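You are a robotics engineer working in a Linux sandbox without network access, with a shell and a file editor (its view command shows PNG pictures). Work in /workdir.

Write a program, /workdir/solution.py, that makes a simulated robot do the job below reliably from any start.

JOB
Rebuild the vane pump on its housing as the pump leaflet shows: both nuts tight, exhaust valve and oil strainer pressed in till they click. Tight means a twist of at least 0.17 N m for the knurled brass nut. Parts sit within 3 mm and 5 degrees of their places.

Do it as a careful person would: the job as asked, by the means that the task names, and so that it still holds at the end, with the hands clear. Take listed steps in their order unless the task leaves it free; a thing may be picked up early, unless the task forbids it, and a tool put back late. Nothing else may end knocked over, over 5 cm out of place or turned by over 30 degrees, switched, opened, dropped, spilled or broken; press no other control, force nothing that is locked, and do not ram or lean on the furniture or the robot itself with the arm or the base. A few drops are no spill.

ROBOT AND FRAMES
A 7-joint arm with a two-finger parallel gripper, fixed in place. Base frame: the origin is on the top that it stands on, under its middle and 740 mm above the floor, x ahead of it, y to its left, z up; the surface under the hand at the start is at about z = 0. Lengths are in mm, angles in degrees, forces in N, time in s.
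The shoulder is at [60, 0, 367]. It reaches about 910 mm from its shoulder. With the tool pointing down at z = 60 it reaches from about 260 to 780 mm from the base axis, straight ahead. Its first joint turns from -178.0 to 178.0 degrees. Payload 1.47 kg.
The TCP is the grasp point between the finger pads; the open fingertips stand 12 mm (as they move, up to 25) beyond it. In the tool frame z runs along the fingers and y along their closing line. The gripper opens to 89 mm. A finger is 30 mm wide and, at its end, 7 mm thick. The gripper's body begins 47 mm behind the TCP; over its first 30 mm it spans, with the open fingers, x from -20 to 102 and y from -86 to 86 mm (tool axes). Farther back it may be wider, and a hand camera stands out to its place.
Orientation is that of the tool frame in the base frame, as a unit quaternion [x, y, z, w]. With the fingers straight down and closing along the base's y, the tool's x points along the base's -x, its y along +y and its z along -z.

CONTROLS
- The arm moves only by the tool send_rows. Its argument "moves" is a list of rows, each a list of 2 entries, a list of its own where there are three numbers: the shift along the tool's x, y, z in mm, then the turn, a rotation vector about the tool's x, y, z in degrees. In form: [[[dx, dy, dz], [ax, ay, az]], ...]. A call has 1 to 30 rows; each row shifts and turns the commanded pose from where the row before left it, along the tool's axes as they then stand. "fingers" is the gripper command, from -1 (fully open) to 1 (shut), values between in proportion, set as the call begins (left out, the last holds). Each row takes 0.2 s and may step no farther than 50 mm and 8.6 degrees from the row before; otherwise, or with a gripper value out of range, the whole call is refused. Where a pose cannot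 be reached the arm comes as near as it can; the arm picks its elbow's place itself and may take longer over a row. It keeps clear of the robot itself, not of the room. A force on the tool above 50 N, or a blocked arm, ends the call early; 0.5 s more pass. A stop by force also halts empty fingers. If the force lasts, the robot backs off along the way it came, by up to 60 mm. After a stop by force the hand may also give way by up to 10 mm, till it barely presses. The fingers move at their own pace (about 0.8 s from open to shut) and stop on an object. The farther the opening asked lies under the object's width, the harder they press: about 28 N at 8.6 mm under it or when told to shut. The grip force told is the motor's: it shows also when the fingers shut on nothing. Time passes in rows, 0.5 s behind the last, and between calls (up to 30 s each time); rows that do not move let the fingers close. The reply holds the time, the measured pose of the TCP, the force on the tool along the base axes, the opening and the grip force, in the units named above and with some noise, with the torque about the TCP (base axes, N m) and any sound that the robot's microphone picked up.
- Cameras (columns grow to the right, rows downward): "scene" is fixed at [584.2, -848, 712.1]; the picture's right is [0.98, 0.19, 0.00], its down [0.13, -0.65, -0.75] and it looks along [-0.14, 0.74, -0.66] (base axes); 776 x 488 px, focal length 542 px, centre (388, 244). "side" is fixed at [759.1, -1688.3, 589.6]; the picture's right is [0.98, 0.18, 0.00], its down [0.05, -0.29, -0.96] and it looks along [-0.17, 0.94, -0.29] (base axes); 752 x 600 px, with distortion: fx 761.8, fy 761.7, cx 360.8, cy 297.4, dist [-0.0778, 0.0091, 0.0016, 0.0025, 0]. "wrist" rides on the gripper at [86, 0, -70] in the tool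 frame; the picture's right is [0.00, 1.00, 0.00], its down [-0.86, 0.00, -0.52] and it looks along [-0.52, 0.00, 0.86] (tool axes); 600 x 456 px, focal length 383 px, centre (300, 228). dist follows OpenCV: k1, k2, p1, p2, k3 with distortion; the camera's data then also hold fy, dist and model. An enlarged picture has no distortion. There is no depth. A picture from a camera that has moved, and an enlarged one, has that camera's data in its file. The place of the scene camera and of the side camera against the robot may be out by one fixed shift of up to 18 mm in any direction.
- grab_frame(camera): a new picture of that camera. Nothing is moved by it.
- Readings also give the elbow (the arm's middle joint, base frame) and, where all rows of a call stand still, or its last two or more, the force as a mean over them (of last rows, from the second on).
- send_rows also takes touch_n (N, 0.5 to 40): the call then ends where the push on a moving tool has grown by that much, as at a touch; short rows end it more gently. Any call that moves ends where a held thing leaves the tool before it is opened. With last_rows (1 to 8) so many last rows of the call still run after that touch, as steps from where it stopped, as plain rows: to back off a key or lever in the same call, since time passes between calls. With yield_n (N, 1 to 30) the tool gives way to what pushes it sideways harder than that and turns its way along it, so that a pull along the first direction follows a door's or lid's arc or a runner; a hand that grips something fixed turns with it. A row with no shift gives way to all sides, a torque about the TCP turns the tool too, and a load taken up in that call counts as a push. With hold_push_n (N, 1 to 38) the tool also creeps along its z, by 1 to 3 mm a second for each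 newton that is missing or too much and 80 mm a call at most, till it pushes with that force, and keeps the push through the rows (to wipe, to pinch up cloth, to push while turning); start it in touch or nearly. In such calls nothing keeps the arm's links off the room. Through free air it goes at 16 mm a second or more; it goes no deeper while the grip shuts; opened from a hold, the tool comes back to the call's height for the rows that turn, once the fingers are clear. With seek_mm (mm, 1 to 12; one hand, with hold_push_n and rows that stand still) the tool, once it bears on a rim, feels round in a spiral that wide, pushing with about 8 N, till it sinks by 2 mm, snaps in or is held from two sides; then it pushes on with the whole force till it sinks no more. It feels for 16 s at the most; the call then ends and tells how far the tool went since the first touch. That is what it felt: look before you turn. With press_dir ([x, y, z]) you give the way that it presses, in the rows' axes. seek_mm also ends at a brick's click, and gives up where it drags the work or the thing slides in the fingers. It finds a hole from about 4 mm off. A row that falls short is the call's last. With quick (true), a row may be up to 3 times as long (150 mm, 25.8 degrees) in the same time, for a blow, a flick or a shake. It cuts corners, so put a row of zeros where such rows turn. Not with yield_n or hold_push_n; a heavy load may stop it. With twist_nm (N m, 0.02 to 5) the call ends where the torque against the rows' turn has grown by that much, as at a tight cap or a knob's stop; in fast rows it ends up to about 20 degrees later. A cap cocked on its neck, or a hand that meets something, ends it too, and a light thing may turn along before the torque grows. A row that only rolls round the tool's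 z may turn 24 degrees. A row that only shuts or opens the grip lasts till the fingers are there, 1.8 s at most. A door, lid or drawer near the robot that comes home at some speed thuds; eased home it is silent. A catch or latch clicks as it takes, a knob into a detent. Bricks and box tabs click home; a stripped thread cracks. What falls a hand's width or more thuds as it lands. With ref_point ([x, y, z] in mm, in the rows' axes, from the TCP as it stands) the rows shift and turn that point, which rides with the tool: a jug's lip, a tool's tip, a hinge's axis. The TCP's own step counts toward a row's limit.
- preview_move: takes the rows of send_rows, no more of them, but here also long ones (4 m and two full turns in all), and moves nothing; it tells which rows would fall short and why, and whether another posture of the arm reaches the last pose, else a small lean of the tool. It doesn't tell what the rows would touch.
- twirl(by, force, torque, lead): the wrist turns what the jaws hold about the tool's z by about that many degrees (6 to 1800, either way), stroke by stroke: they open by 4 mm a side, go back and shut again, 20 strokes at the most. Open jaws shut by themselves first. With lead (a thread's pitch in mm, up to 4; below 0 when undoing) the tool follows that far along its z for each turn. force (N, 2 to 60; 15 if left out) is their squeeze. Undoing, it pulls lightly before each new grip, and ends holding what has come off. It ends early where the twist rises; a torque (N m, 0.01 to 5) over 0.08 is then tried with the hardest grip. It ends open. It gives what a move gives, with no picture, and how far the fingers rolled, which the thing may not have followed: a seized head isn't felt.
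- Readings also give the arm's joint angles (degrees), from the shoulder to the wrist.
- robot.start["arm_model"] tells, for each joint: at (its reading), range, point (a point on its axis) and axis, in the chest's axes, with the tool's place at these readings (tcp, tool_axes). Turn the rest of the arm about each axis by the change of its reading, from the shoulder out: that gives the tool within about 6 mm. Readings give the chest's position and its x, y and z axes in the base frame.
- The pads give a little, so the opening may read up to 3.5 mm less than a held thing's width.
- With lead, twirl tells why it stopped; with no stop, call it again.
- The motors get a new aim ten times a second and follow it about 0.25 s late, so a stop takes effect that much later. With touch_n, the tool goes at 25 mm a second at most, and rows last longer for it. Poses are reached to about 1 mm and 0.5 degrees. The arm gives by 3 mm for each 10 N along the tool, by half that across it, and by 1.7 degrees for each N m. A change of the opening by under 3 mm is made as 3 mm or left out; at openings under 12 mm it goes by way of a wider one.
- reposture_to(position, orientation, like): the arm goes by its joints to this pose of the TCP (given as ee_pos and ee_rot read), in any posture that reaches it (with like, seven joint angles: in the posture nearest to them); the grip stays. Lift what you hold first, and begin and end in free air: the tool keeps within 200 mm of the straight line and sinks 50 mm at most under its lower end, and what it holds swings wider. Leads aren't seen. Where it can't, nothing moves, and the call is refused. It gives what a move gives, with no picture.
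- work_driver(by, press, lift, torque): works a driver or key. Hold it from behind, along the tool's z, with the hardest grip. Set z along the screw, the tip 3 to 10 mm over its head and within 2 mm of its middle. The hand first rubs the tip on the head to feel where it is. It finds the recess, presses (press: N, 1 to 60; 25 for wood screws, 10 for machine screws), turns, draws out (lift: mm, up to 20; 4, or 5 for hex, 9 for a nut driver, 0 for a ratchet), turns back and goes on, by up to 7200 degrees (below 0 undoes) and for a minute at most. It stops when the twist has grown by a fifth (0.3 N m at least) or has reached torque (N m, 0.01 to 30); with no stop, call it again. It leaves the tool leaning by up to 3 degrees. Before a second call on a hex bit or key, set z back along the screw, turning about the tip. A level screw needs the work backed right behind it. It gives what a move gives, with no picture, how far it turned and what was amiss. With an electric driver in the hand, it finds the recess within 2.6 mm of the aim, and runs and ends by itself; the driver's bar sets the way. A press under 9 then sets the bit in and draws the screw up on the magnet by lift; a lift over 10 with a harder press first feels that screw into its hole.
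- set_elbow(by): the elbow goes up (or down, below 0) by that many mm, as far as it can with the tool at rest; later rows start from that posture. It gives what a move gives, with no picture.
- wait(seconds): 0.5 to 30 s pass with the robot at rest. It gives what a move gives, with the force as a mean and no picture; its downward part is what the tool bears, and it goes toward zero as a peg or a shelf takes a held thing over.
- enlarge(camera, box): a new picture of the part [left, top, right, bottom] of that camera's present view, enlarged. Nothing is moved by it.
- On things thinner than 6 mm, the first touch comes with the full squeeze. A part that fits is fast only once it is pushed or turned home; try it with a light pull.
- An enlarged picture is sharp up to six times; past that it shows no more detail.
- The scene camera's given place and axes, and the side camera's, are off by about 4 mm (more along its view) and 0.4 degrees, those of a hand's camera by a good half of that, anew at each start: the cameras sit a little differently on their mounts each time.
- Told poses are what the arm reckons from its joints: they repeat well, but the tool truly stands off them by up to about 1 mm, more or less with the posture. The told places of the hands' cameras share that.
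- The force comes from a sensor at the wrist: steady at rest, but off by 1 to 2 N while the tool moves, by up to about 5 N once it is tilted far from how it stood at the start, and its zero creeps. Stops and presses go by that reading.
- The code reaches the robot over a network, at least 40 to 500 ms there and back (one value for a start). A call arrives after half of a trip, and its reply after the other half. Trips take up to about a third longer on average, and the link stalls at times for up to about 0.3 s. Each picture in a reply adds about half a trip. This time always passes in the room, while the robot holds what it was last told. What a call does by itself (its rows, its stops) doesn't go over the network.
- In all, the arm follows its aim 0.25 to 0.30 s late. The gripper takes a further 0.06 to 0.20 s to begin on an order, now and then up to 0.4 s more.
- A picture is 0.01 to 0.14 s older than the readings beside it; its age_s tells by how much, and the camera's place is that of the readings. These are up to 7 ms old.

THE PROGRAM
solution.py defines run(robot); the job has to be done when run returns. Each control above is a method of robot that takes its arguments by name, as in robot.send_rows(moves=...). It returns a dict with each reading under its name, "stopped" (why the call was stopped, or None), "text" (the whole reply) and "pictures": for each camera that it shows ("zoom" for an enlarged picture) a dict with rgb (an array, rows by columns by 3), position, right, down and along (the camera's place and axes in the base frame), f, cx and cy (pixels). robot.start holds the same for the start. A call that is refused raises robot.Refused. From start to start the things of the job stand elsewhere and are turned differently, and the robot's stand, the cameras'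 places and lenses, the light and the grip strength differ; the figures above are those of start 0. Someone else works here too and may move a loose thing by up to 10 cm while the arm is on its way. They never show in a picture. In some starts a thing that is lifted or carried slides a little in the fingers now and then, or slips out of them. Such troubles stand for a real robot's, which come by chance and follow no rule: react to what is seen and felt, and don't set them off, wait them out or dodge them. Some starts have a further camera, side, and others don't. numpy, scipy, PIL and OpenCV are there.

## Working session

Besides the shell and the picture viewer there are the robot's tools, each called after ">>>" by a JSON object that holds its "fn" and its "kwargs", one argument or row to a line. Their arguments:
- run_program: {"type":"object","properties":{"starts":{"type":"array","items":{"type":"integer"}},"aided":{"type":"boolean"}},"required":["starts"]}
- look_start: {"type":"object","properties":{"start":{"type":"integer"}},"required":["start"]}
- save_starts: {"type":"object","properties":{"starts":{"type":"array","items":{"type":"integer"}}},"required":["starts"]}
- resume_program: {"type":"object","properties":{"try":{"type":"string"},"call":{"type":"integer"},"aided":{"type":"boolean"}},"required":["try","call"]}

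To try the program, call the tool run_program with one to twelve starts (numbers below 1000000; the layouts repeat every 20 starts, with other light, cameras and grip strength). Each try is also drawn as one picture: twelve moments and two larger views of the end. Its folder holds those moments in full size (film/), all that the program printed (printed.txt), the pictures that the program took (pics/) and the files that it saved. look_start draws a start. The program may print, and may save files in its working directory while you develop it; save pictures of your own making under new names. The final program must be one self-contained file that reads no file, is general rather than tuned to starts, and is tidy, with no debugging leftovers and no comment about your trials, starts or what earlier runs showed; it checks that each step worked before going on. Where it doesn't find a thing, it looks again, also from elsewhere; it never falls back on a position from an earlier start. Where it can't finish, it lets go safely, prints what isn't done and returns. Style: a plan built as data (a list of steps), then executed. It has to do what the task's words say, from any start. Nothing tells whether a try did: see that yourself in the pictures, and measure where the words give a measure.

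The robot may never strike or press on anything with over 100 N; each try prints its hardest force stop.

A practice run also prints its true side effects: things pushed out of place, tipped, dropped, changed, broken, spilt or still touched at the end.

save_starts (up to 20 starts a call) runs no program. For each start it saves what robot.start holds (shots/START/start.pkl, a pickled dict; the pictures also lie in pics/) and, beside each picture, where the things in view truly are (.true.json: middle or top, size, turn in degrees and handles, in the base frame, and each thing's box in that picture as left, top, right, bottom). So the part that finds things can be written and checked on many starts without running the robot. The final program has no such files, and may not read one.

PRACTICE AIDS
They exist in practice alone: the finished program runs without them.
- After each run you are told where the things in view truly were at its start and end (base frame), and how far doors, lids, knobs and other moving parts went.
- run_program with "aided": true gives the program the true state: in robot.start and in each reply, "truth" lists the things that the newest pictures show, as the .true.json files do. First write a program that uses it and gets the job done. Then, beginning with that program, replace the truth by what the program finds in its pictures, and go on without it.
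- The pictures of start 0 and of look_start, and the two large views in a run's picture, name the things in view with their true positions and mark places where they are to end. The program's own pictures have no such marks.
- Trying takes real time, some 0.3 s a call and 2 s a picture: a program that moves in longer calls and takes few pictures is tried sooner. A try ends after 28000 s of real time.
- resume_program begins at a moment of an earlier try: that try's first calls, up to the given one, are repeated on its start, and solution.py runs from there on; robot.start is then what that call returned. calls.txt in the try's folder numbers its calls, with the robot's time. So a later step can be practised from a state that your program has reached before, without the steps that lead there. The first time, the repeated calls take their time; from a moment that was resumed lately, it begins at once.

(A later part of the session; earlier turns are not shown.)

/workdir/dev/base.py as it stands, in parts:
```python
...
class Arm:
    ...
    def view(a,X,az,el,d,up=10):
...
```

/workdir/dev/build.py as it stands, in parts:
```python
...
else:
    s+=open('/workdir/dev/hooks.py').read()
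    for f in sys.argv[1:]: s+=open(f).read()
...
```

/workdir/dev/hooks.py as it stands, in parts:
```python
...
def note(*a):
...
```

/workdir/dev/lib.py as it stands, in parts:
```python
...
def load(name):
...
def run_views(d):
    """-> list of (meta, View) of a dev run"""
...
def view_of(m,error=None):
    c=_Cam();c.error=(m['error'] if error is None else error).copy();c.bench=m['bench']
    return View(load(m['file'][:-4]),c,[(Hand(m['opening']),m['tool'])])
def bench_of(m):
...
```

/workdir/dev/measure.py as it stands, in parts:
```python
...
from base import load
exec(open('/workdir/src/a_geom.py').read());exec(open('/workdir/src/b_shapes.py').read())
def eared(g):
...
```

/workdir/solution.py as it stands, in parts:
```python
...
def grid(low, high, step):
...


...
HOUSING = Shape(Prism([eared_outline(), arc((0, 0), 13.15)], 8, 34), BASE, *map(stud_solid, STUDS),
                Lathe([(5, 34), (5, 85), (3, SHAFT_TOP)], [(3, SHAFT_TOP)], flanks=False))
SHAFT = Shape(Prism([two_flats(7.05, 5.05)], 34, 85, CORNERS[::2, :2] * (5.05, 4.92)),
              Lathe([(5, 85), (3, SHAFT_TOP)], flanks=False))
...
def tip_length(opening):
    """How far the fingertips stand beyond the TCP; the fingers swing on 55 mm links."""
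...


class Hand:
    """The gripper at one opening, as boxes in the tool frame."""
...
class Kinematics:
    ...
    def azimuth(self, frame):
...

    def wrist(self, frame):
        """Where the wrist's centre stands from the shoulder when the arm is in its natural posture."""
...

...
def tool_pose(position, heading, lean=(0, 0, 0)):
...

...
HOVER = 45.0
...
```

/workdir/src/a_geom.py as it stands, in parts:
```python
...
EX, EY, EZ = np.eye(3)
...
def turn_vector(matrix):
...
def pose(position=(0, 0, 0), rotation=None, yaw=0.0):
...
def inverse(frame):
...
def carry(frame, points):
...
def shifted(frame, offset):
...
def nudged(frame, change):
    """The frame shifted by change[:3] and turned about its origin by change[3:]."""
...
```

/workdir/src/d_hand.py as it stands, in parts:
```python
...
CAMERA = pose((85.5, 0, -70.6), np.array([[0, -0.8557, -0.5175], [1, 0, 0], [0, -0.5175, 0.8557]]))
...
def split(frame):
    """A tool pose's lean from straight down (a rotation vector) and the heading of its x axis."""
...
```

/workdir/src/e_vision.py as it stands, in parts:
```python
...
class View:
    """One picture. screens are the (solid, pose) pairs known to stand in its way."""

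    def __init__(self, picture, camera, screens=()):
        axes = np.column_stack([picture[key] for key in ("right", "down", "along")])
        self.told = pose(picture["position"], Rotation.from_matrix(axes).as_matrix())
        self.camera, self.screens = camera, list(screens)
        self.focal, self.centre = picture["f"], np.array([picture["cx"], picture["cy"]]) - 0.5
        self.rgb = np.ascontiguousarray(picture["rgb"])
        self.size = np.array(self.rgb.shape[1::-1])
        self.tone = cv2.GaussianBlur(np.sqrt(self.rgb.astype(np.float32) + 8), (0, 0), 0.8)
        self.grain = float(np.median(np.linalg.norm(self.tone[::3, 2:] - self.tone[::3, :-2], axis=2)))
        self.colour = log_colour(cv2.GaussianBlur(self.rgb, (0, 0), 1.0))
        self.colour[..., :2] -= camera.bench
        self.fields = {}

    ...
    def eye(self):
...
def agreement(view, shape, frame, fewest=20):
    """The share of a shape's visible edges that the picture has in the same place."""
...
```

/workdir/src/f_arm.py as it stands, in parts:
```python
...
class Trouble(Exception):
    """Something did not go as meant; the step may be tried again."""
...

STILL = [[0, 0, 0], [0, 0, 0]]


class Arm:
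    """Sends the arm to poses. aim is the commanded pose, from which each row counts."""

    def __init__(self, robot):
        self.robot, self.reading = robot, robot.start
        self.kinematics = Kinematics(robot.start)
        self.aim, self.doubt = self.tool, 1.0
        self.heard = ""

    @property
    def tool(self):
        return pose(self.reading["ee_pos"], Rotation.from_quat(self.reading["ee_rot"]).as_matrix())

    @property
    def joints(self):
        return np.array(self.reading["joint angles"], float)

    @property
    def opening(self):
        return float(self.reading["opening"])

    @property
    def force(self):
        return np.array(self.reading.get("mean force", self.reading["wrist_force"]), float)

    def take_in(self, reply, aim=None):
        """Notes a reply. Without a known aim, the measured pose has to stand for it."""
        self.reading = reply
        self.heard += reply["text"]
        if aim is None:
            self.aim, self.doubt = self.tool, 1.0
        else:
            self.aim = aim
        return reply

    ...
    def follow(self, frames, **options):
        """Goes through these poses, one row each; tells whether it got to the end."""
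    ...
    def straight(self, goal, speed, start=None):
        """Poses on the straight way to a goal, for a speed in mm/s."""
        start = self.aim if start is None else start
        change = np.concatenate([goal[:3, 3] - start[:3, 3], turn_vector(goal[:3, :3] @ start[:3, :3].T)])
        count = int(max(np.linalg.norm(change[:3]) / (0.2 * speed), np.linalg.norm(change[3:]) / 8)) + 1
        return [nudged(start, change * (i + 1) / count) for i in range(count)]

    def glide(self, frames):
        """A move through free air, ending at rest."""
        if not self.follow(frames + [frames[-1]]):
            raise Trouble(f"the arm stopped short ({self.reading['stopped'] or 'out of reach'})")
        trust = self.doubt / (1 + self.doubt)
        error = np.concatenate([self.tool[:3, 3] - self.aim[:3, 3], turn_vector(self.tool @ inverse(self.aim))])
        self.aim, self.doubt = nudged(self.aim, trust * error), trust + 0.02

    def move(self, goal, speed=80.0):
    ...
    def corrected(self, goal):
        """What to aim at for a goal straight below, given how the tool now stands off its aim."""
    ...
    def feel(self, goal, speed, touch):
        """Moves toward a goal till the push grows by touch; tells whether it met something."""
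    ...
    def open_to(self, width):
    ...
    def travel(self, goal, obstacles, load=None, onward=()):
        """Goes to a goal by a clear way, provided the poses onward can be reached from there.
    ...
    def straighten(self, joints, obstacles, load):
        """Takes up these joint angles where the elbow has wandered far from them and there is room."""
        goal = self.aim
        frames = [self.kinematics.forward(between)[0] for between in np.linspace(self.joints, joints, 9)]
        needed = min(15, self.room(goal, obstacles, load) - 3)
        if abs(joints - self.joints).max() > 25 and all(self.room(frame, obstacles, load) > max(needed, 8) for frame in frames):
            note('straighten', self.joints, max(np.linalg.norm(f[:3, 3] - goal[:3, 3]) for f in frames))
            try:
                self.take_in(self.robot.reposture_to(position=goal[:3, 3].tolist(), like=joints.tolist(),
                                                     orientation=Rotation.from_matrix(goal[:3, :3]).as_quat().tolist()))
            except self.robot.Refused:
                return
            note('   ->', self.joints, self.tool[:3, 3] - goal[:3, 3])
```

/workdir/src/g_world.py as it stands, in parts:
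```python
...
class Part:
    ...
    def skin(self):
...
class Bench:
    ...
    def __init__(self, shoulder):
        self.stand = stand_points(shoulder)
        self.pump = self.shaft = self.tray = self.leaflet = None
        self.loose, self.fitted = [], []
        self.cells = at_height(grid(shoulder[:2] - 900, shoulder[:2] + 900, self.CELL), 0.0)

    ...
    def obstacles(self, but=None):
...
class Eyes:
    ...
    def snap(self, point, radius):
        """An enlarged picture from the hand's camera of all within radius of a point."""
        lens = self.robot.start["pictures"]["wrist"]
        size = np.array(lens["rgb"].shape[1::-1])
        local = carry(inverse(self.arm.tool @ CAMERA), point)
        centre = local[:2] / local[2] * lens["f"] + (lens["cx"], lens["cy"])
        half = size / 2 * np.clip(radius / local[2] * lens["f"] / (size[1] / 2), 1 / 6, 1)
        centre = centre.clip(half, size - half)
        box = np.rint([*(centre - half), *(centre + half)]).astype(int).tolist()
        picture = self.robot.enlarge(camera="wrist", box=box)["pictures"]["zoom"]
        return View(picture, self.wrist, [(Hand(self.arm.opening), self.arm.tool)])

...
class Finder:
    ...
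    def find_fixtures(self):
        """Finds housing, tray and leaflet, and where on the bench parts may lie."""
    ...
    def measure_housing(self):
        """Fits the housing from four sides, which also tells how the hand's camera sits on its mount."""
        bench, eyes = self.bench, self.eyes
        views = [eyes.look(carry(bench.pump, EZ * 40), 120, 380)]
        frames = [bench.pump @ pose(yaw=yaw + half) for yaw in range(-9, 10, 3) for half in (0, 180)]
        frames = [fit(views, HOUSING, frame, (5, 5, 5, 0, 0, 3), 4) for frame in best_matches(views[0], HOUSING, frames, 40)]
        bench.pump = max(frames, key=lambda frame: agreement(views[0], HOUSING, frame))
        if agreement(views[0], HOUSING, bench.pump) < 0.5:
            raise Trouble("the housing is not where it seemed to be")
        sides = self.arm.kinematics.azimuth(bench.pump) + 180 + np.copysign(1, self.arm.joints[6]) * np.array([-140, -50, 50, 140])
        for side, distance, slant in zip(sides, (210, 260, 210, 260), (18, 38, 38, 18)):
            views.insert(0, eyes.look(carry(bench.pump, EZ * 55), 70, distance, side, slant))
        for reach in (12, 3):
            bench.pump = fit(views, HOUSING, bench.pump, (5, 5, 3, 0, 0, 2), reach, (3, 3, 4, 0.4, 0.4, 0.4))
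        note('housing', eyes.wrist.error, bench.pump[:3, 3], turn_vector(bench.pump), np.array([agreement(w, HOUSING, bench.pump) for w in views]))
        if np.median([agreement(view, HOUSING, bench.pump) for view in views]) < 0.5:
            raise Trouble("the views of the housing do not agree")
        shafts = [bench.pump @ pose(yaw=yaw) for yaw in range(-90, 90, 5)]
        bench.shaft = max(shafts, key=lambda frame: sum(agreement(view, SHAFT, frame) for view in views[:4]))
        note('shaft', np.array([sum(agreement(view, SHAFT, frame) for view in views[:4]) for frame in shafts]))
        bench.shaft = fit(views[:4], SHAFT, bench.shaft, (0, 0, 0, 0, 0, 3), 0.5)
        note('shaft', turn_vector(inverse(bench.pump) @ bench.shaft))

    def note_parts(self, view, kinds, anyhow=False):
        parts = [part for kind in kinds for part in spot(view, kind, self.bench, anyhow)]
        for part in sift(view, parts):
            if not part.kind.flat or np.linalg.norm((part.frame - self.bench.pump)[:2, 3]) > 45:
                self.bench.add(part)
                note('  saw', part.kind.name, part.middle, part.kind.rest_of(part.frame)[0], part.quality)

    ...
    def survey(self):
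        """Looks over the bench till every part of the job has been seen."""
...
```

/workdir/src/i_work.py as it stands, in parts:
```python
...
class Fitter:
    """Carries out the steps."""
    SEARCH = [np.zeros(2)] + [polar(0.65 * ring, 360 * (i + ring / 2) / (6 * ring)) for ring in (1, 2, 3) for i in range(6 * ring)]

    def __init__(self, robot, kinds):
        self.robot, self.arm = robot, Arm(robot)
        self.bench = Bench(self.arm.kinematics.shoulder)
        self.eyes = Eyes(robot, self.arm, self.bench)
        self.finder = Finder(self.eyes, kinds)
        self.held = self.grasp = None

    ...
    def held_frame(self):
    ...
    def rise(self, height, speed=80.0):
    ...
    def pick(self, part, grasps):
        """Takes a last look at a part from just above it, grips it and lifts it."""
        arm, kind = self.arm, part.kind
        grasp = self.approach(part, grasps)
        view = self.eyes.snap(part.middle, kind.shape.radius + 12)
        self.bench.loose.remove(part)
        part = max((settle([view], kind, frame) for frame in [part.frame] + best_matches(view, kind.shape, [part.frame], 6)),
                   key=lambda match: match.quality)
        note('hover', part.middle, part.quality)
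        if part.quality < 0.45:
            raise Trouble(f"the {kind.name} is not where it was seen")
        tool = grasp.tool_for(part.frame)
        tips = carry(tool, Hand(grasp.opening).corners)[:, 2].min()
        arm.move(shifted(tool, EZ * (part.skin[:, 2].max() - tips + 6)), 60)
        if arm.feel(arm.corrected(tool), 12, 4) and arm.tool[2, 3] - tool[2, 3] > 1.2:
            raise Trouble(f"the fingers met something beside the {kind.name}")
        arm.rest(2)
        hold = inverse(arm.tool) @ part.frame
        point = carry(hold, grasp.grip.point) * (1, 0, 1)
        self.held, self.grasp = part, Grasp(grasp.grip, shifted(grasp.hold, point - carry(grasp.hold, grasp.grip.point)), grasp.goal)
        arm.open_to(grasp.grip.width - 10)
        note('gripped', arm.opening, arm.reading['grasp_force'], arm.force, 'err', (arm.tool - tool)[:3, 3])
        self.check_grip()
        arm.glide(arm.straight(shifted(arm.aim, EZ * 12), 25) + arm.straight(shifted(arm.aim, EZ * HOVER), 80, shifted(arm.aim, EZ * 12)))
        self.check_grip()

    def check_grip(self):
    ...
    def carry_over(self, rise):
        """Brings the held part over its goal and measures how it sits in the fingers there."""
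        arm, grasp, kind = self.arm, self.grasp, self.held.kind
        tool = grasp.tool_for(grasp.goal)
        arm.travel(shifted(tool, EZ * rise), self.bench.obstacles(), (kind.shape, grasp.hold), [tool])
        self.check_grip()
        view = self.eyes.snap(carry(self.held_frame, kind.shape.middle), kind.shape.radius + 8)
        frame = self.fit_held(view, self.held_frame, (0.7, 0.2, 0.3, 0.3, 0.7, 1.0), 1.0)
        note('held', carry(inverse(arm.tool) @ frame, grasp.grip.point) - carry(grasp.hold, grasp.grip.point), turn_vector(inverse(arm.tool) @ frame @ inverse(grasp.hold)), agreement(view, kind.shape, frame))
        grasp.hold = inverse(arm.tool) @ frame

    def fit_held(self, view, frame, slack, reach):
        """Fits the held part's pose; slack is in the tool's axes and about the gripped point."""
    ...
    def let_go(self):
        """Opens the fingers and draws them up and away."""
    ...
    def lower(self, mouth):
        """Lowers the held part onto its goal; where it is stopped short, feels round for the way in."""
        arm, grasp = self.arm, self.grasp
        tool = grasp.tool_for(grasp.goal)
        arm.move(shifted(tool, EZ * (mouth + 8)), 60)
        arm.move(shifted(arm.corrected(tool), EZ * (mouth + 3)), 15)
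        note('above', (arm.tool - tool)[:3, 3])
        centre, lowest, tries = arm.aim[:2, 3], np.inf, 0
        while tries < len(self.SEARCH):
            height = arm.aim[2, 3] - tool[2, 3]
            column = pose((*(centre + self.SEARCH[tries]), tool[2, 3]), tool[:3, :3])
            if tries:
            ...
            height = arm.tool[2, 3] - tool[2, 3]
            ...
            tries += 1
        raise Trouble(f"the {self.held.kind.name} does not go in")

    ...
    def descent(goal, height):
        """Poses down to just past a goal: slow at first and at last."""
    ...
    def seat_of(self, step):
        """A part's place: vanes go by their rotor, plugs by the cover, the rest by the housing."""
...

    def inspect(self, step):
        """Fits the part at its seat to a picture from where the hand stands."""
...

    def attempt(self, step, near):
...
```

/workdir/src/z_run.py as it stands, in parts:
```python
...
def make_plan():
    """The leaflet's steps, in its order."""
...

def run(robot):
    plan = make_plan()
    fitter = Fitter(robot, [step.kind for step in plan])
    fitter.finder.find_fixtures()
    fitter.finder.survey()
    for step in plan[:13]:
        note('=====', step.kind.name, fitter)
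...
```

View /workdir/v/m.png

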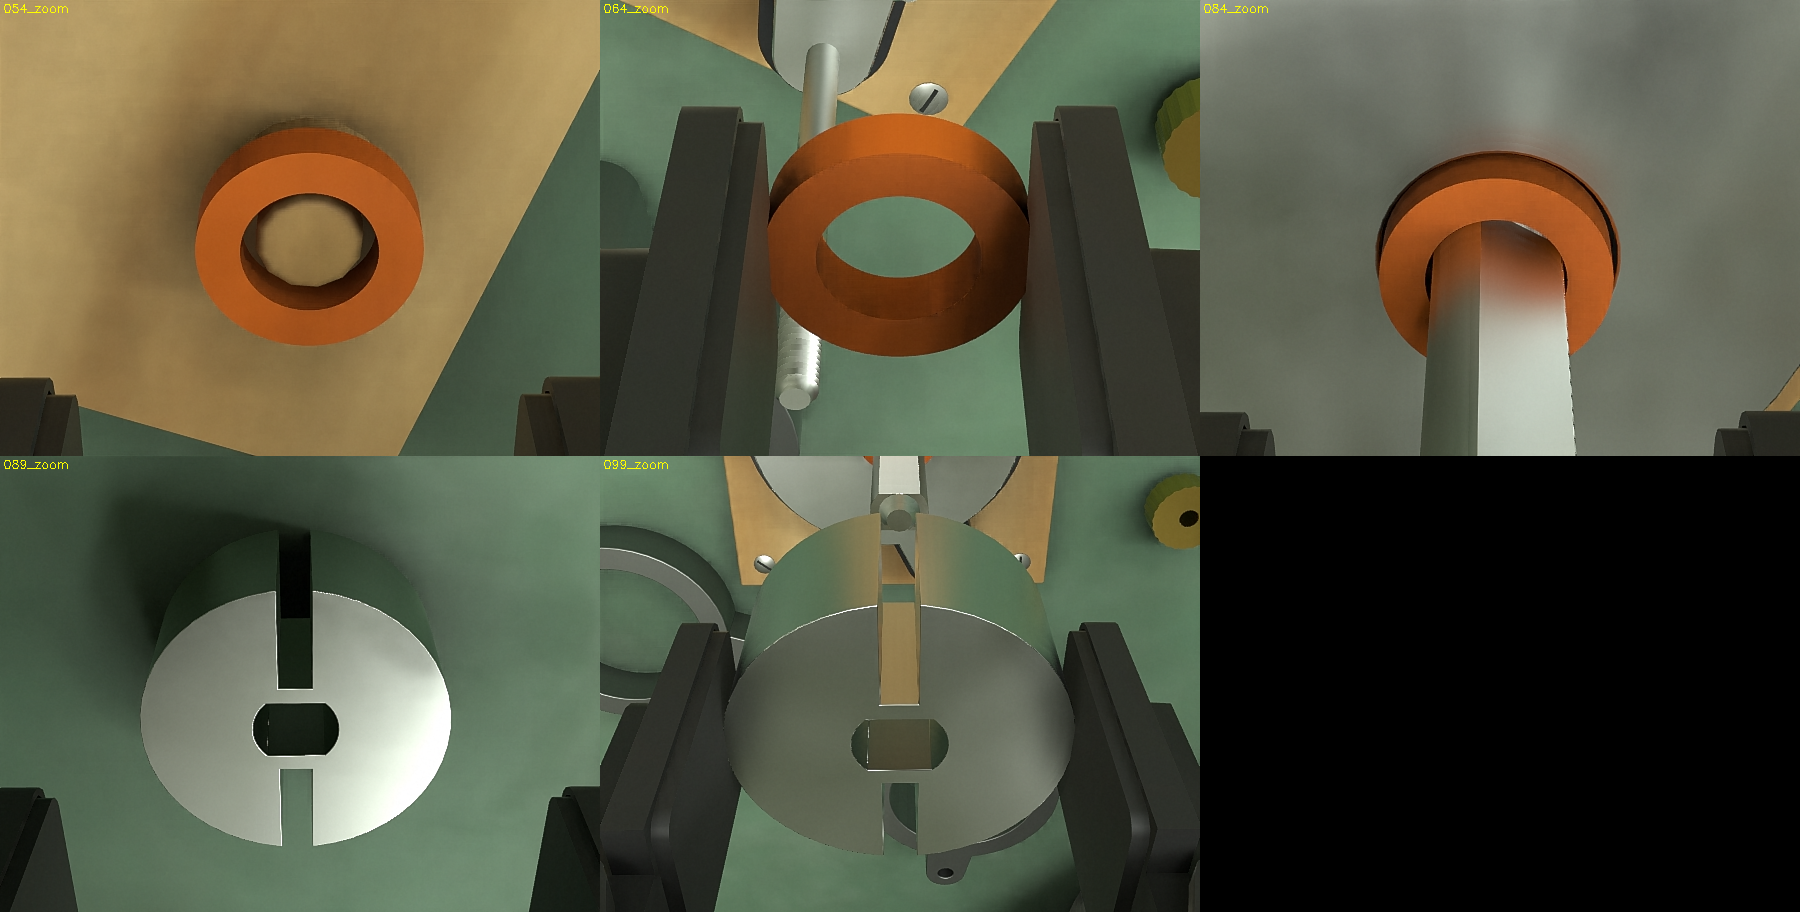

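```bash
cd /workdir && cat > /tmp/t.py <<'EOF'
exec(open('/workdir/dev/lib.py').read())
ms=run_views('runs/008_start0')
for m in ms:
    d=inverse(CAMERA)@inverse(m['tool'])@m['told'];print(m['call'],d[:3,3],turn_vector(d),load(m['file'][:-4]).get('age_s'))
print(open(ms[-1]['file'][:-4]+'.json').read())
EOF
python3 /tmp/t.py; sed -n '40,49p;62p' runs/008_start0/rcalls.txt | cut -c1-330
```

```text
4 [-0.77 -0.31 -0.01] [-0.12 -0.05  0.03] 0.036
7 [-0.79 -0.32 -0.11] [-0.12 -0.06  0.  ] 0.026
10 [ 0.07 -0.39 -0.41] [-0.02 -0.14 -0.  ] 0.03
13 [ 0.98  0.33 -0.09] [ 0.14 -0.12  0.09] 0.028
16 [-0.02  0.59  0.32] [-0.03  0.    0.17] 0.034
19 [0.33 0.59 0.45] [ 0.11 -0.04  0.1 ] 0.046
23 [ 0.09  0.44 -0.11] [-0.07 -0.01  0.13] 0.027
27 [ 0.65 -0.06 -0.05] [ 0.19 -0.01  0.1 ] 0.048
30 [0.83 0.18 0.43] [ 0.12 -0.04  0.22] 0.039
34 [ 0.71 -0.06 -0.2 ] [ 0.16 -0.07 -0.03] 0.026
37 [-0.04 -0.42 -0.57] [ 0.01 -0.11 -0.06] 0.049
41 [ 0.22 -0.18 -0.43] [ 0.14 -0.15  0.  ] 0.029
49 [ 1.03 -0.93 -0.74] [ 0.16 -0.14  0.16] 0.045
65 [ 0.34 -0.76 -0.43] [ 0.12 -0.13 -0.02] 0.034
69 [0.41 0.25 0.06] [0.15 0.04 0.14] 0.049
77 [ 0.26 -0.44 -0.1 ] [ 0.06 -0.11  0.07] 0.027
{"position": [421.9, -139.5, 238.7], "right": [-0.7121, -0.7021, -0.0002], "down": [-0.6006, 0.609, 0.5181], "along": [-0.3637, 0.369, -0.8553], "f": 745.9, "cx": 300.0, "cy": 78.0, "age_s": 0.027}
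40 send_rows {'rows': 18, 'sum': [339.3, 195.8, 214.4, -2.9, 7.0, -50.4]} [444.5, -196.5, 91.8] [0.0, 0.1, 0.2] [-0.02, -0.01, 0.0] 35.3 0.0 [-14.2, 20.8, -11.7, 136.4, 10.7, 23.7, -4.8] 
41 enlarge {'camera': 'wrist', 'box': [224, 173, 376, 289]} 
42 send_rows {'rows': 4, 'sum': [-0.2, 1.4, 35.8, -0.0, 0.1, -0.0]} [443.2, -197.4, 56.5] [0.0, -0.1, 0.4] [0.02, -0.01, 0.0] 35.3 0.0 [-14.4, 27.1, -10.8, 135.4, 15.6, 18.8, -8.7] 
43 send_rows {'touch_n': 4, 'rows': 5, 'sum': [0.0, -0.1, 9.6, -0.0, 0.1, -0.0]} [443.1, -197.3, 46.6] [0.0, -0.2, 0.4] [0.02, 0.0, 0.01] 35.3 0.0 [-15.1, 28.8, -9.8, 135.0, 16.3, 17.4, -9.3] 
44 send_rows {'rows': 2, 'sum': [0.0, 0.0, 0.0, 0.0, 0.0, 0.0]} [443.2, -197.3, 46.7] [0.1, -0.3, 0.4] [0.04, 0.0, 0.01] 35.3 0.1 [-15.1, 28.8, -9.9, 135.0, 16.3, 17.4, -9.3] 
45 send_rows {'fingers': 0.6647919010123735, 'rows': 4, 'sum': [0.0, 0.0, 0.0, 0.0, 0.0, 0.0]} [443.1, -197.2, 46.7] [0.1, -0.2, 0.3] [0.02, 0.0, 0.0] 24.3 23.5 [-14.5, 28.8, -10.2, 135.3, 16.1, 16.9, -8.8] 
46 send_rows {'rows': 7, 'sum': [0.0, 0.0, -45.0, 0.0, 0.0, 0.0]} [442.7, -197.5, 92.1] [-0.1, -0.2, 0.2] [0.03, -0.02, -0.01] 24.3 23.1 [-11.8, 20.7, -14.0, 136.9, 12.3, 23.3, -6.2] 
47 preview_move {'rows': 13, 'sum': [-124.2, -76.1, 32.1, 0.0, -0.0, -14.9]} every row is in reach
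48 send_rows {'rows': 10, 'sum': [-124.2, -76.1, -68.1, 0.0, -0.0, -14.9]} [360.2, -78.0, 159.3] [0.1, -0.2, 0.1] [0.02, -0.01, -0.01] 24.3 23.7 [-3.0, -11.0, -12.6, 161.0, -4.4, 29.9, 3.6] 
49 enlarge {'camera': 'wrist', 'box': [216, 238, 384, 366]} 
62 send_rows {'touch_n': 3.5, 'rows': 28, 'sum': [-0.1, -0.0, 54.0, 0.0, 0.0, 0.0]} [360.8, -77.9, 59.4] [0.1, 0.1, 1.5] [-0.04, 0.02, 0.04] 24.3 23.4 [-6.3, 14.2, -5.0, 159.8, 14.0, 6.2, -9.9] stopped in row 28: TOUCH
```

```bash
cd /workdir && cat > /tmp/t.py <<'EOF'
exec(open('/workdir/dev/lib.py').read())
from scipy.optimize import least_squares
for r in ('runs/007_start17','runs/008_start0'):
    ms=run_views(r)
    def res(p):
        o=[]
        for m in ms:
            d=inverse(nudged(m['tool'],p[:6])@CAMERA@nudged(np.eye(4),p[6:]))@m['told'];o+=[*d[:3,3],*(2*turn_vector(d))]
        return np.array(o+list(p*.01))
    s=least_squares(res,np.zeros(12));print(r,s.x);
    for m,e in zip(ms,s.fun[:-12].reshape(-1,6)):
        P=m['tool']@CAMERA
        print(m['call'],e,'|',(m['told']-P)[:3,3],turn_vector(m['told']@inverse(P)),m['tool'][:3,3],round(split(m['tool'])[1]))
EOF
python3 /tmp/t.py; python3 - <<'EOF'
exec(open('/workdir/dev/lib.py').read())
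for i in range(6):
    s=pickle.load(open(f'/workdir/shots/{i}/start.pkl','rb'));p=s['pictures']['wrist']
    T=pose(s['ee_pos'],Rotation.from_quat(s['ee_rot']).as_matrix());C=pose(p['position'],np.column_stack([p[k] for k in('right','down','along')]))
    d=inverse(T@CAMERA)@C;print(i,s['ee_rot'],d[:3,3],turn_vector(d))
EOF
```

```text
runs/007_start17 [ 0.14 -0.76 -0.06 -0.07 -0.05 -0.34 -0.45  0.04 -0.19  0.01  0.19 -0.26]
3 [-0.1  -0.08  0.01  0.1  -0.01  0.06] | [-0.03 -0.77  0.07] [-0.12 -0.   -0.05] [ 199.7 -454.3  319.3] -140
6 [-0.03 -0.17 -0.1   0.1  -0.09 -0.08] | [-0.16 -0.56  0.01] [-0.08  0.02 -0.01] [ 267.1 -415.1  184.2] 160
9 [-0.06  0.05  0.28  0.13 -0.03  0.1 ] | [ 0.07 -0.55  0.02] [-0.17 -0.05 -0.07] [ 220.3 -457.6  223.2] -120
12 [-0.17  0.21  0.03  0.03 -0.05  0.1 ] | [ 0.08 -0.7   0.36] [-0.03 -0.09 -0.08] [ 272.5 -417.5  182.5] -20
15 [ 0.    0.14 -0.16 -0.12 -0.07  0.07] | [ 0.14 -0.65  0.24] [-0.12 -0.06 -0.07] [ 248.3 -412.3  231.4] 80
18 [-0.26 -0.11 -0.14  0.12 -0.05 -0.12] | [ 0.19 -0.97  0.26] [-0.16 -0.11  0.01] [ 451.2 -145.1  340.3] -100
21 [-0.07 -0.17  0.24  0.03  0.15  0.11] | [ 0.03 -0.74 -0.07] [-0.09  0.03 -0.02] [ 281.1 -145.   341.1] -100
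25 [ 0.16 -0.14 -0.05 -0.02 -0.12  0.12] | [-0.15 -0.97  0.19] [-0.07 -0.08 -0.11] [ 119.8 -344.2  340.5] -80
29 [ 0.11 -0.16  0.13  0.12  0.01 -0.11] | [-0.16 -0.77  0.01] [-0.15 -0.09  0.02] [ 280.3 -345.3  341.5] -100
33 [ 0.06  0.25 -0.07  0.12  0.   -0.11] | [ 0.17 -0.85  0.3 ] [ 0.01 -0.07  0.02] [ 187.9 -556.4  342.5] 40
37 [ 0.03  0.24  0.07 -0.16 -0.03  0.04] | [ 0.08 -0.88  0.19] [-0.1   0.01 -0.05] [ 388.3 -556.2  341.6] 40
40 [ 0.45 -0.1  -0.38 -0.29  0.22 -0.27] | [ 0.68 -0.1   0.01] [-0.24  0.12  0.11] [ 430.3 -610.1  282.2] 100
43 [ 0.07  0.17  0.   -0.03 -0.05 -0.02] | [ 0.34 -0.74  0.1 ] [-0.06  0.05 -0.04] [ 329.2 -660.3  317.4] 80
46 [-0.18 -0.14  0.13 -0.12  0.1   0.11] | [ 0.16 -0.6  -0.18] [-0.11 -0.02 -0.03] [ 185.8 -680.9  316.9] 60
runs/008_start0 [ 0.44 -0.54  0.77  0.04 -0.1  -0.21 -0.25 -0.56  0.53  0.04  0.06 -0.1 ]
4 [-0.21 -0.05 -0.01 -0.1   0.09 -0.03] | [ 0.31 -0.75 -0.19] [ 0.06 -0.1  -0.06] [ 303.  -115.9  319.4] -140
7 [-0.19 -0.15 -0.16 -0.09 -0.04 -0.18] | [-0.04 -0.86 -0.07] [-0.01 -0.13 -0.03] [382.5 -70.4 181. ] -160
10 [-0.02  0.    0.08 -0.13  0.05  0.08] | [ 0.22 -0.53 -0.04] [ 0.06 -0.07 -0.11] [ 392.6 -126.7  219.1] -60
13 [ 0.17  0.11 -0.08  0.   -0.06  0.05] | [ 0.52 -0.84  0.31] [ 0.09 -0.1  -0.15] [383.5 -61.5 179.9] 40
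16 [-0.07  0.19  0.09 -0.11 -0.09  0.05] | [ 0.32 -0.6   0.02] [ 0.02 -0.09 -0.14] [366.  -80.5 228.1] 120
19 [-0.01  0.14  0.12  0.1  -0.08 -0.06] | [ 0.46 -0.67  0.04] [ 0.12 -0.01 -0.1 ] [346.2  36.2 341.1] 100
23 [ 0.21  0.06 -0.53 -0.11 -0.01  0.01] | [ 0.26 -0.1   0.37] [ 0.02 -0.1  -0.11] [235.6 163.8 340.8] 140
27 [-0.04 -0.34 -0.1   0.14  0.04 -0.02] | [ 0.6  -0.26 -0.01] [ 0.14 -0.14 -0.08] [ 615.1 -206.1  341.2] 60
30 [ 0.28 -0.21  0.22  0.04 -0.05  0.19] | [ 0.75 -0.56 -0.21] [ 0.09 -0.13 -0.19] [632.7  42.4 340.2] 80
34 [-0.01  0.02  0.15  0.05  0.13 -0.07] | [ 0.2  -0.71  0.09] [ 0.06 -0.16 -0.03] [215.1 179.7 315. ] 0
37 [ 0.09  0.16 -0.15  0.    0.08 -0.13] | [ 0.16 -0.67  0.17] [ 0.01 -0.13 -0.03] [416.5 221.5 341.4] -80
41 [-0.21  0.43  0.07  0.09 -0.05 -0.08] | [ 0.22 -0.37  0.28] [ 0.04 -0.19 -0.08] [ 444.5 -196.5   91.8] -30
49 [ 0.47 -0.44 -0.27  0.09 -0.07  0.21] | [ 0.87 -1.3   0.15] [-0.   -0.17 -0.21] [360.2 -78.  159.3] -15
65 [-0.22 -0.26  0.04  0.01 -0.06 -0.14] | [ 0.76 -0.56 -0.02] [ 0.09 -0.15 -0.05] [360.1 -77.7 104.1] -15
69 [-0.26  0.07  0.12  0.05  0.08  0.04] | [ 0.21 -0.42  0.08] [ 0.07 -0.17 -0.09] [301.2 171.9  80.2] 57
77 [ 0.01  0.25  0.41 -0.02  0.05  0.08] | [ 0.11 -0.49 -0.14] [-0.01 -0.08 -0.12] [361.5 -78.2 168.4] -45
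0 [0.0, 1.0, 0.0, 0.0] [-0.5   0.36 -0.02] [-0.05  0.01  0.08]
1 [-0.001, 1.0, 0.0, 0.0] [-0.33  0.58  0.  ] [ 0.05 -0.04 -0.03]
2 [0.001, 1.0, 0.0, 0.0] [-0.67  0.17  0.1 ] [-0.   0.  -0.1]
3 [-0.001, 1.0, 0.0, 0.0] [0.97 0.22 0.02] [0.1 0.  0. ]
4 [0.0, 1.0, 0.0, -0.001] [-0.4  -0.12  0.13] [-0.06 -0.04 -0.1 ]
5 [0.0, 1.0, 0.0, -0.001] [-0.3   0.63  0.23] [ 0.04 -0.01  0.16]
```

```bash
cd /workdir && sed -n '1,6p;62,67p' runs/008_start0/calls.txt | cut -c1-160; python3 - <<'EOF'
s=open('/workdir/src/f_arm.py').read()
s=s.replace('''    """Sends the arm to poses. aim is the commanded pose, from which each row counts."""
''','''    """Sends the arm to poses.

    aim is the commanded pose, from which each row counts. bias is what has to be added to the
    tool's readings for them to agree with the told places of the hand's camera.
    """
''')
s=s.replace('''        self.aim, self.doubt = self.tool, 1.0
        self.heard''','''        self.bias, self.pictures = np.zeros(6), 0
        self.aim, self.doubt = self.tool, 1.0
        self.heard''')
s=s.replace('''        return pose(self.reading["ee_pos"], Rotation.from_quat(self.reading["ee_rot"]).as_matrix())''','''        return nudged(pose(self.reading["ee_pos"], Rotation.from_quat(self.reading["ee_rot"]).as_matrix()), self.bias)''')
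s=s.replace('''    def take_in(''','''    def agree_with(self, tool):
        """Learns the bias from the tool's pose as a picture tells it."""
        self.pictures += 1
        change = change_between(self.tool, tool) / min(self.pictures, 4)
        self.bias, self.aim = self.bias + change, nudged(self.aim, change)

    def take_in(''')
s=s.replace("change = np.concatenate([goal[:3, 3] - start[:3, 3], turn_vector(goal[:3, :3] @ start[:3, :3].T)])","change = change_between(start, goal)")
s=s.replace('''        error = np.concatenate([self.tool[:3, 3] - self.aim[:3, 3], turn_vector(self.tool @ inverse(self.aim))])
        self.aim, self.doubt = nudged(self.aim, trust * error), trust + 0.02''','''        self.aim, self.doubt = nudged(self.aim, trust * change_between(self.aim, self.tool)), trust + 0.02''')
s=s.replace("frames + [frames[-1]]):","frames + [frames[-1]] * 2):")
s=s.replace('''            try:
                self.take_in(self.robot.reposture_to(position=goal[:3, 3].tolist(), like=joints.tolist(),
                                                     orientation=Rotation.from_matrix(goal[:3, :3]).as_quat().tolist()))''','''            told = nudged(goal, -self.bias)
            try:
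                self.take_in(self.robot.reposture_to(position=told[:3, 3].tolist(), like=joints.tolist(),
                                                     orientation=Rotation.from_matrix(told[:3, :3]).as_quat().tolist()))''')
s=s.replace('''STILL = [[0, 0, 0], [0, 0, 0]]


''','')
open('/workdir/src/f_arm.py','w').write(s)
s=open('/workdir/src/a_geom.py').read()
s=s.rstrip()+'''


def change_between(a, b):
    """The change that nudges frame a to frame b."""
    return np.concatenate([b[:3, 3] - a[:3, 3], turn_vector(b[:3, :3] @ a[:3, :3].T)])


'''
open('/workdir/src/a_geom.py','w').write(s)
s=open('/workdir/src/g_world.py').read()
s=s.replace('''        return View(picture, self.wrist, [(Hand(self.arm.opening), self.arm.tool)])''','''        view = View(picture, self.wrist)
        view.screens.append((Hand(self.arm.opening), view.tool))
        self.arm.agree_with(view.tool)
        return view''')
a=s.index("        shafts = [");b=s.index("    def note_parts")
s=s[:a]+"        note('shaft', max(range(-90, 90, 5), key=lambda y: sum(agreement(view, SHAFT, bench.pump @ pose(yaw=y)) for view in views[:4])))\n\n"+s[b:]
s=s.replace("self.pump = self.shaft = ","self.pump = ")
open('/workdir/src/g_world.py','w').write(s)
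s=open('/workdir/src/e_vision.py').read()
s=s.replace("def __init__(self, picture, camera, screens=()):","def __init__(self, picture, camera):").replace("camera, list(screens)","camera, []")
s=s.replace('''    @property
    def eye(self):''','''    @property
    def tool(self):
        """The tool's pose, for a picture from the hand's camera."""
        return self.told @ inverse(CAMERA)

    @property
    def eye(self):''')
open('/workdir/src/e_vision.py','w').write(s)
s=open('/workdir/dev/lib.py').read()
s=s.replace("    return View(load(m['file'][:-4]),c,[(Hand(m['opening']),m['tool'])])","    v=View(load(m['file'][:-4]),c);v.screens.append((Hand(m['opening']),v.tool));return v")
open('/workdir/dev/lib.py','w').write(s)

s=open('/workdir/src/i_work.py').read()
a=s.index("    SEARCH =");b=s.index("\n",a)
s=s[:a]+"    SEARCH = grid((-2.5, -2.5), (2.5, 2.5), 0.25).reshape(-1, 2)"+s[b:]
s=s.replace("frame = self.fit_held(view, self.held_frame,","frame = self.fit_held(view, view.tool @ grasp.hold,").replace("inverse(arm.tool) @ frame","inverse(view.tool) @ frame")
a=s.index("        centre, lowest, tries");b=s.index("        raise Trouble(f\"the {self.held.kind.name} does not go in")
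s=s[:a]+'''        column, lowest = shifted(arm.corrected(tool), EZ * 0), np.inf
        for _ in range(40):
            arm.follow(self.descent(column, arm.aim[2, 3] - column[2, 3]), touch_n=3.5)
            *miss, height = (arm.tool - tool)[:3, 3]
            note('  lower', (arm.tool - tool)[:3, 3], arm.force, bool(arm.reading['stopped']))
            self.check_grip()
            if height < 1.3:
                return
            if height < lowest - 1.5:
                chances, lowest = 1 / (0.5 + ((self.SEARCH - np.multiply(miss, lowest < np.inf)) ** 2).sum(1)) ** 2, height
            chances *= 1 - 0.97 * np.exp(-(((self.SEARCH - miss) ** 2).sum(1) / 0.3) ** 2)
            best = chances.argmax()
            chances[best] /= 2
            column = shifted(tool, (*self.SEARCH[best], 0))
            arm.glide([shifted(arm.aim, EZ * 2), shifted(column, EZ * (height + 2))])
            column = arm.corrected(column)
'''+s[b:]
s=s.replace("shifted(arm.corrected(tool), EZ * 0)","arm.corrected(tool)")
s=s.replace('''    def inspect(self''','''    def press(self, force):
        """Pushes down with the fingertips; tells the height at which they stop."""
        arm = self.arm
        arm.feel(shifted(arm.aim, -EZ * 29), 5, force)
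        note('press', force, arm.tool[2, 3] - tip_length(arm.opening) - self.bench.pump[2, 3], arm.force)
        return arm.tool[2, 3] - tip_length(arm.opening) - self.bench.pump[2, 3]

    def press_flush(self, step):
        """Pushes the seal into its recess with a fingertip at each side of the shaft."""
        arm, level = self.arm, HOUSING.solids[0].high
        arm.open_to(self.grasp.opening)
        self.held = None
        arm.move(tool_pose(carry(self.bench.pump, EZ * (level + 9 + tip_length(18))), split(arm.aim)[1]), 30)
        arm.open_to(17.5)
        flush = any(self.press(force) < level + 0.7 for force in (20, 36))
        self.rise(HOVER)
        if not flush:
            raise Trouble("the seal does not go flush")

    def tighten(self, step):
        arm = self.arm
        for _ in range(6):
            arm.take_in(self.robot.twirl(by=1800, force=15, torque=0.25, lead=1.0))
            note('twirl', self.held_frame[2, 3], arm.joints, arm.opening, arm.reading['moment'], {k: v for k, v in arm.reading.items() if k not in ('pictures', 'text', 'truth')})
            if arm.reading["stopped"] or "twist" in arm.reading["text"]:
                break
        self.let_go()

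    def press_in(self, step):
        arm = self.arm
        part = self.let_go()
        top = part.skin[:, 2].max()
        arm.open_to(0)
        seat = self.seat_of(step)
        goal = tool_pose((*seat[:2, 3], top + tip_length(0) + 3), arm.kinematics.azimuth(seat))
        arm.travel(shifted(goal, EZ * 30), self.bench.obstacles(), onward=[goal])
        self.eyes.snap(part.middle, 30)
        arm.move(goal, 50)
        for force in (10, 20, 36):
            self.press(force)
        self.rise(HOVER)
        arm.open_to(40)

    def inspect(self''')
open('/workdir/src/i_work.py','w').write(s)
s=open('/workdir/src/z_run.py').read().replace('plan[:13]','plan')
open('/workdir/src/z_run.py','w').write(s)
s=open('/workdir/dev/hooks.py').read()
s=s.replace("def run(robot):\n    try:","def run(robot):\n    if 'arm_model' in robot.start and not _S.get('resume'): _pickle.dump(robot.start,open('start.pkl','wb'))\n    try:")
open('/workdir/dev/hooks.py','w').write(s)
EOF
cat > dev/resume.sh <<'EOF'
#!/bin/bash
# dev/resume.sh RUN CALL : builds a solution.py that goes on from the state saved at that call
cat > /tmp/resume.py <<E
_S['resume']=1
def _run(robot):
    d='/workdir/runs/$1/';st=_pickle.load(open(d+'states.pkl','rb'))[$2];now=robot.start
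    robot.start=_pickle.load(open(d+'start.pkl','rb'));_pickle.dump(robot.start,open('start.pkl','wb'));_S['n']=$2
    plan=make_plan();f=Fitter(robot,[s.kind for s in plan]);K={s.kind.name:s.kind for s in plan};b=f.bench
    f.arm.take_in(robot.wait(seconds=.5))
    f.eyes.wrist.error,f.eyes.scene.error=st['error'],st['serror'];b.pump,b.tray,b.leaflet=st['pump'],st['tray'],st['leaflet'];f.finder.promise=np.float64(st['promise'])
    b.loose=[Part(K[n],x,q) for n,x,q in st['loose']];b.fitted=[Part(K[n],x,q) for n,x,q in st['fitted']]
    execute(f,plan[len(b.fitted):${3:-99}])
E
python3 /workdir/dev/build.py /tmp/resume.py
EOF
chmod +x dev/resume.sh
python3 - <<'EOF'
s=open('/workdir/src/z_run.py').read()
a=s.index('def run')
s=s[:a]+'''def execute(fitter, plan):
    for step in plan:
        note('=====', step.kind.name, fitter)
        fitter.attempt(step, fitter.bench.pump[:3, 3])


def run(robot):
    plan = make_plan()
    fitter = Fitter(robot, [step.kind for step in plan])
    fitter.finder.find_fixtures()
    fitter.finder.survey()
    execute(fitter, plan)
'''
open('/workdir/src/z_run.py','w').write(s)
EOF
python3 dev/build.py
```

```text
1 0.3 s grab_frame
2 6.5 s preview_move
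3 9.6 s send_rows
4 10.0 s enlarge
5 11.3 s preview_move
6 13.6 s send_rows
62 143.9 s send_rows
63 145.6 s send_rows
64 147.5 s send_rows
65 147.9 s enlarge
66 151.2 s send_rows
67 151.6 s preview_move
1805 lines
```

>>> {"fn": "run_program", "kwargs": {
  "starts": [0,1],
  "aided": true
}}

```text
start 0: the program crashed; ended at 331 s after 166 calls; force stops 0; side effects: vp tall rotor is still touched; picture: runs/009_start0/film.png
truly, at the start (base frame, mm): orange shaft seal middle [443.0, -197.0, 23.0], turned -50.0 degrees; tall slotted rotor middle [300.0, 172.0, 13.0], turned -122.0 degrees; tall stator ring middle [220.0, 25.0, 13.0], turned 148.0 degrees; tall brown vane middle [478.0, -148.0, 25.0], turned 40.0 degrees; tall brown vane middle [504.0, -179.0, 25.0], turned 40.0 degrees; short slotted rotor middle [330.0, 316.0, 8.0], turned 71.0 degrees; short stator ring middle [370.0, 63.0, 8.0], turned -129.0 degrees; short green vane middle [491.0, -58.0, 8.0], turned -149.0 degrees; short green vane middle [384.0, -281.0, 8.0], turned 27.0 degrees; flat middle plate middle [712.0, -230.0, 15.0], turned -19.0 degrees; black end cover middle [576.0, -99.0, 11.0], turned -44.0 degrees; small steel washer middle [488.0, -251.0, 21.0], turned -50.0 degrees; small steel washer middle [526.0, -297.0, 21.0], turned -50.0 degrees; knurled brass nut middle [297.0, -210.0, 8.0], turned -155.0 degrees; knurled brass nut middle [259.0, -119.0, 8.0], turned 91.0 degrees; red exhaust valve middle [587.0, -446.0, 9.0], turned -155.0 degrees
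truly, at the end (base frame, mm): orange shaft seal middle [361.0, -78.0, 35.0], turned -35.0 degrees; tall slotted rotor middle [361.0, -78.0, 64.0], turned 135.0 degrees; tall stator ring middle [220.0, 25.0, 13.0], turned 148.0 degrees; tall brown vane middle [478.0, -148.0, 25.0], turned 40.0 degrees; tall brown vane middle [504.0, -179.0, 25.0], turned 40.0 degrees; short slotted rotor middle [330.0, 316.0, 8.0], turned 71.0 degrees; short stator ring middle [370.0, 63.0, 8.0], turned -129.0 degrees; short green vane middle [491.0, -58.0, 8.0], turned -149.0 degrees; short green vane middle [384.0, -281.0, 8.0], turned 27.0 degrees; flat middle plate middle [712.0, -230.0, 15.0], turned -19.0 degrees; black end cover middle [576.0, -99.0, 11.0], turned -44.0 degrees; small steel washer middle [488.0, -251.0, 21.0], turned -50.0 degrees; small steel washer middle [526.0, -297.0, 21.0], turned -50.0 degrees; knurled brass nut middle [297.0, -210.0, 8.0], turned -155.0 degrees; knurled brass nut middle [259.0, -119.0, 8.0], turned 91.0 degrees; red exhaust valve middle [587.0, -446.0, 9.0], turned -155.0 degrees
Traceback (most recent call last):
  File "solution.py", line 1803, in run
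    try: _run(_Spy(robot))
         ~~~~^^^^^^^^^^^^^
  File "solution.py", line 1762, in run
    execute(fitter, plan)
    ~~~~~~~^^^^^^^^^^^^^^
  File "solution.py", line 1754, in execute
    fitter.attempt(step, fitter.bench.pump[:3, 3])
    ~~~~~~~~~~~~~~^^^^^^^^^^^^^^^^^^^^^^^^^^^^^^^^
  File "solution.py", line 1719, in attempt
    self.lower(step.mouth - step.proud)
    ~~~~~~~~~~^^^^^^^^^^^^^^^^^^^^^^^^^
  File "solution.py", line 1586, in lower
    raise Trouble(f"the {self.held.kind.name} does not go in")
<run_path>.Trouble: the tall rotor does not go in

start 1: the program crashed; ended at 329 s after 178 calls; force stops 0; side effects: vp tall rotor is still touched; picture: runs/009_start1/film.png
truly, at the start (base frame, mm): orange shaft seal middle [496.0, -218.0, 23.0], turned -49.0 degrees; tall slotted rotor middle [219.0, 7.0, 13.0], turned -55.0 degrees; tall stator ring middle [259.0, -169.0, 13.0], turned -60.0 degrees; tall brown vane middle [531.0, -168.0, 25.0], turned 41.0 degrees; tall brown vane middle [557.0, -199.0, 25.0], turned 41.0 degrees; short slotted rotor middle [156.0, 216.0, 8.0], turned 20.0 degrees; short stator ring middle [365.0, 153.0, 8.0], turned -69.0 degrees; short green vane middle [414.0, -135.0, 16.0], turned -130.0 degrees; short green vane middle [487.0, -322.0, 8.0], turned -111.0 degrees; flat middle plate middle [727.0, -216.0, 15.0], turned -62.0 degrees; black end cover middle [628.0, -90.0, 11.0], turned -48.0 degrees; small steel washer middle [542.0, -271.0, 21.0], turned -49.0 degrees; small steel washer middle [581.0, -316.0, 21.0], turned -49.0 degrees; knurled brass nut middle [508.0, -23.0, 8.0], turned 0.0 degrees; knurled brass nut middle [484.0, 88.0, 8.0], turned -176.0 degrees; red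 exhaust valve middle [444.0, -434.0, 9.0], turned -152.0 degrees
truly, at the end (base frame, mm): orange shaft seal middle [432.0, -78.0, 35.0], turned -34.0 degrees; tall slotted rotor middle [432.0, -78.0, 54.0], turned -45.0 degrees; tall stator ring middle [259.0, -169.0, 13.0], turned -60.0 degrees; tall brown vane middle [531.0, -168.0, 25.0], turned 41.0 degrees; tall brown vane middle [557.0, -199.0, 25.0], turned 41.0 degrees; short slotted rotor middle [156.0, 216.0, 8.0], turned 20.0 degrees; short stator ring middle [365.0, 153.0, 8.0], turned -69.0 degrees; short green vane middle [414.0, -135.0, 16.0], turned -130.0 degrees; short green vane middle [487.0, -322.0, 8.0], turned -111.0 degrees; flat middle plate middle [727.0, -216.0, 15.0], turned -62.0 degrees; black end cover middle [628.0, -90.0, 11.0], turned -48.0 degrees; small steel washer middle [542.0, -271.0, 21.0], turned -49.0 degrees; small steel washer middle [581.0, -316.0, 21.0], turned -49.0 degrees; knurled brass nut middle [508.0, -23.0, 8.0], turned 0.0 degrees; knurled brass nut middle [484.0, 88.0, 8.0], turned -176.0 degrees; red exhaust valve middle [444.0, -434.0, 9.0], turned -152.0 degrees
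Traceback (most recent call last):
  File "solution.py", line 1803, in run
    try: _run(_Spy(robot))
         ~~~~^^^^^^^^^^^^^
  File "solution.py", line 1762, in run
    execute(fitter, plan)
    ~~~~~~~^^^^^^^^^^^^^^
  File "solution.py", line 1754, in execute
    fitter.attempt(step, fitter.bench.pump[:3, 3])
    ~~~~~~~~~~~~~~^^^^^^^^^^^^^^^^^^^^^^^^^^^^^^^^
  File "solution.py", line 1719, in attempt
    self.lower(step.mouth - step.proud)
    ~~~~~~~~~~^^^^^^^^^^^^^^^^^^^^^^^^^
  File "solution.py", line 1586, in lower
    raise Trouble(f"the {self.held.kind.name} does not go in")
<run_path>.Trouble: the tall rotor does not go in
```

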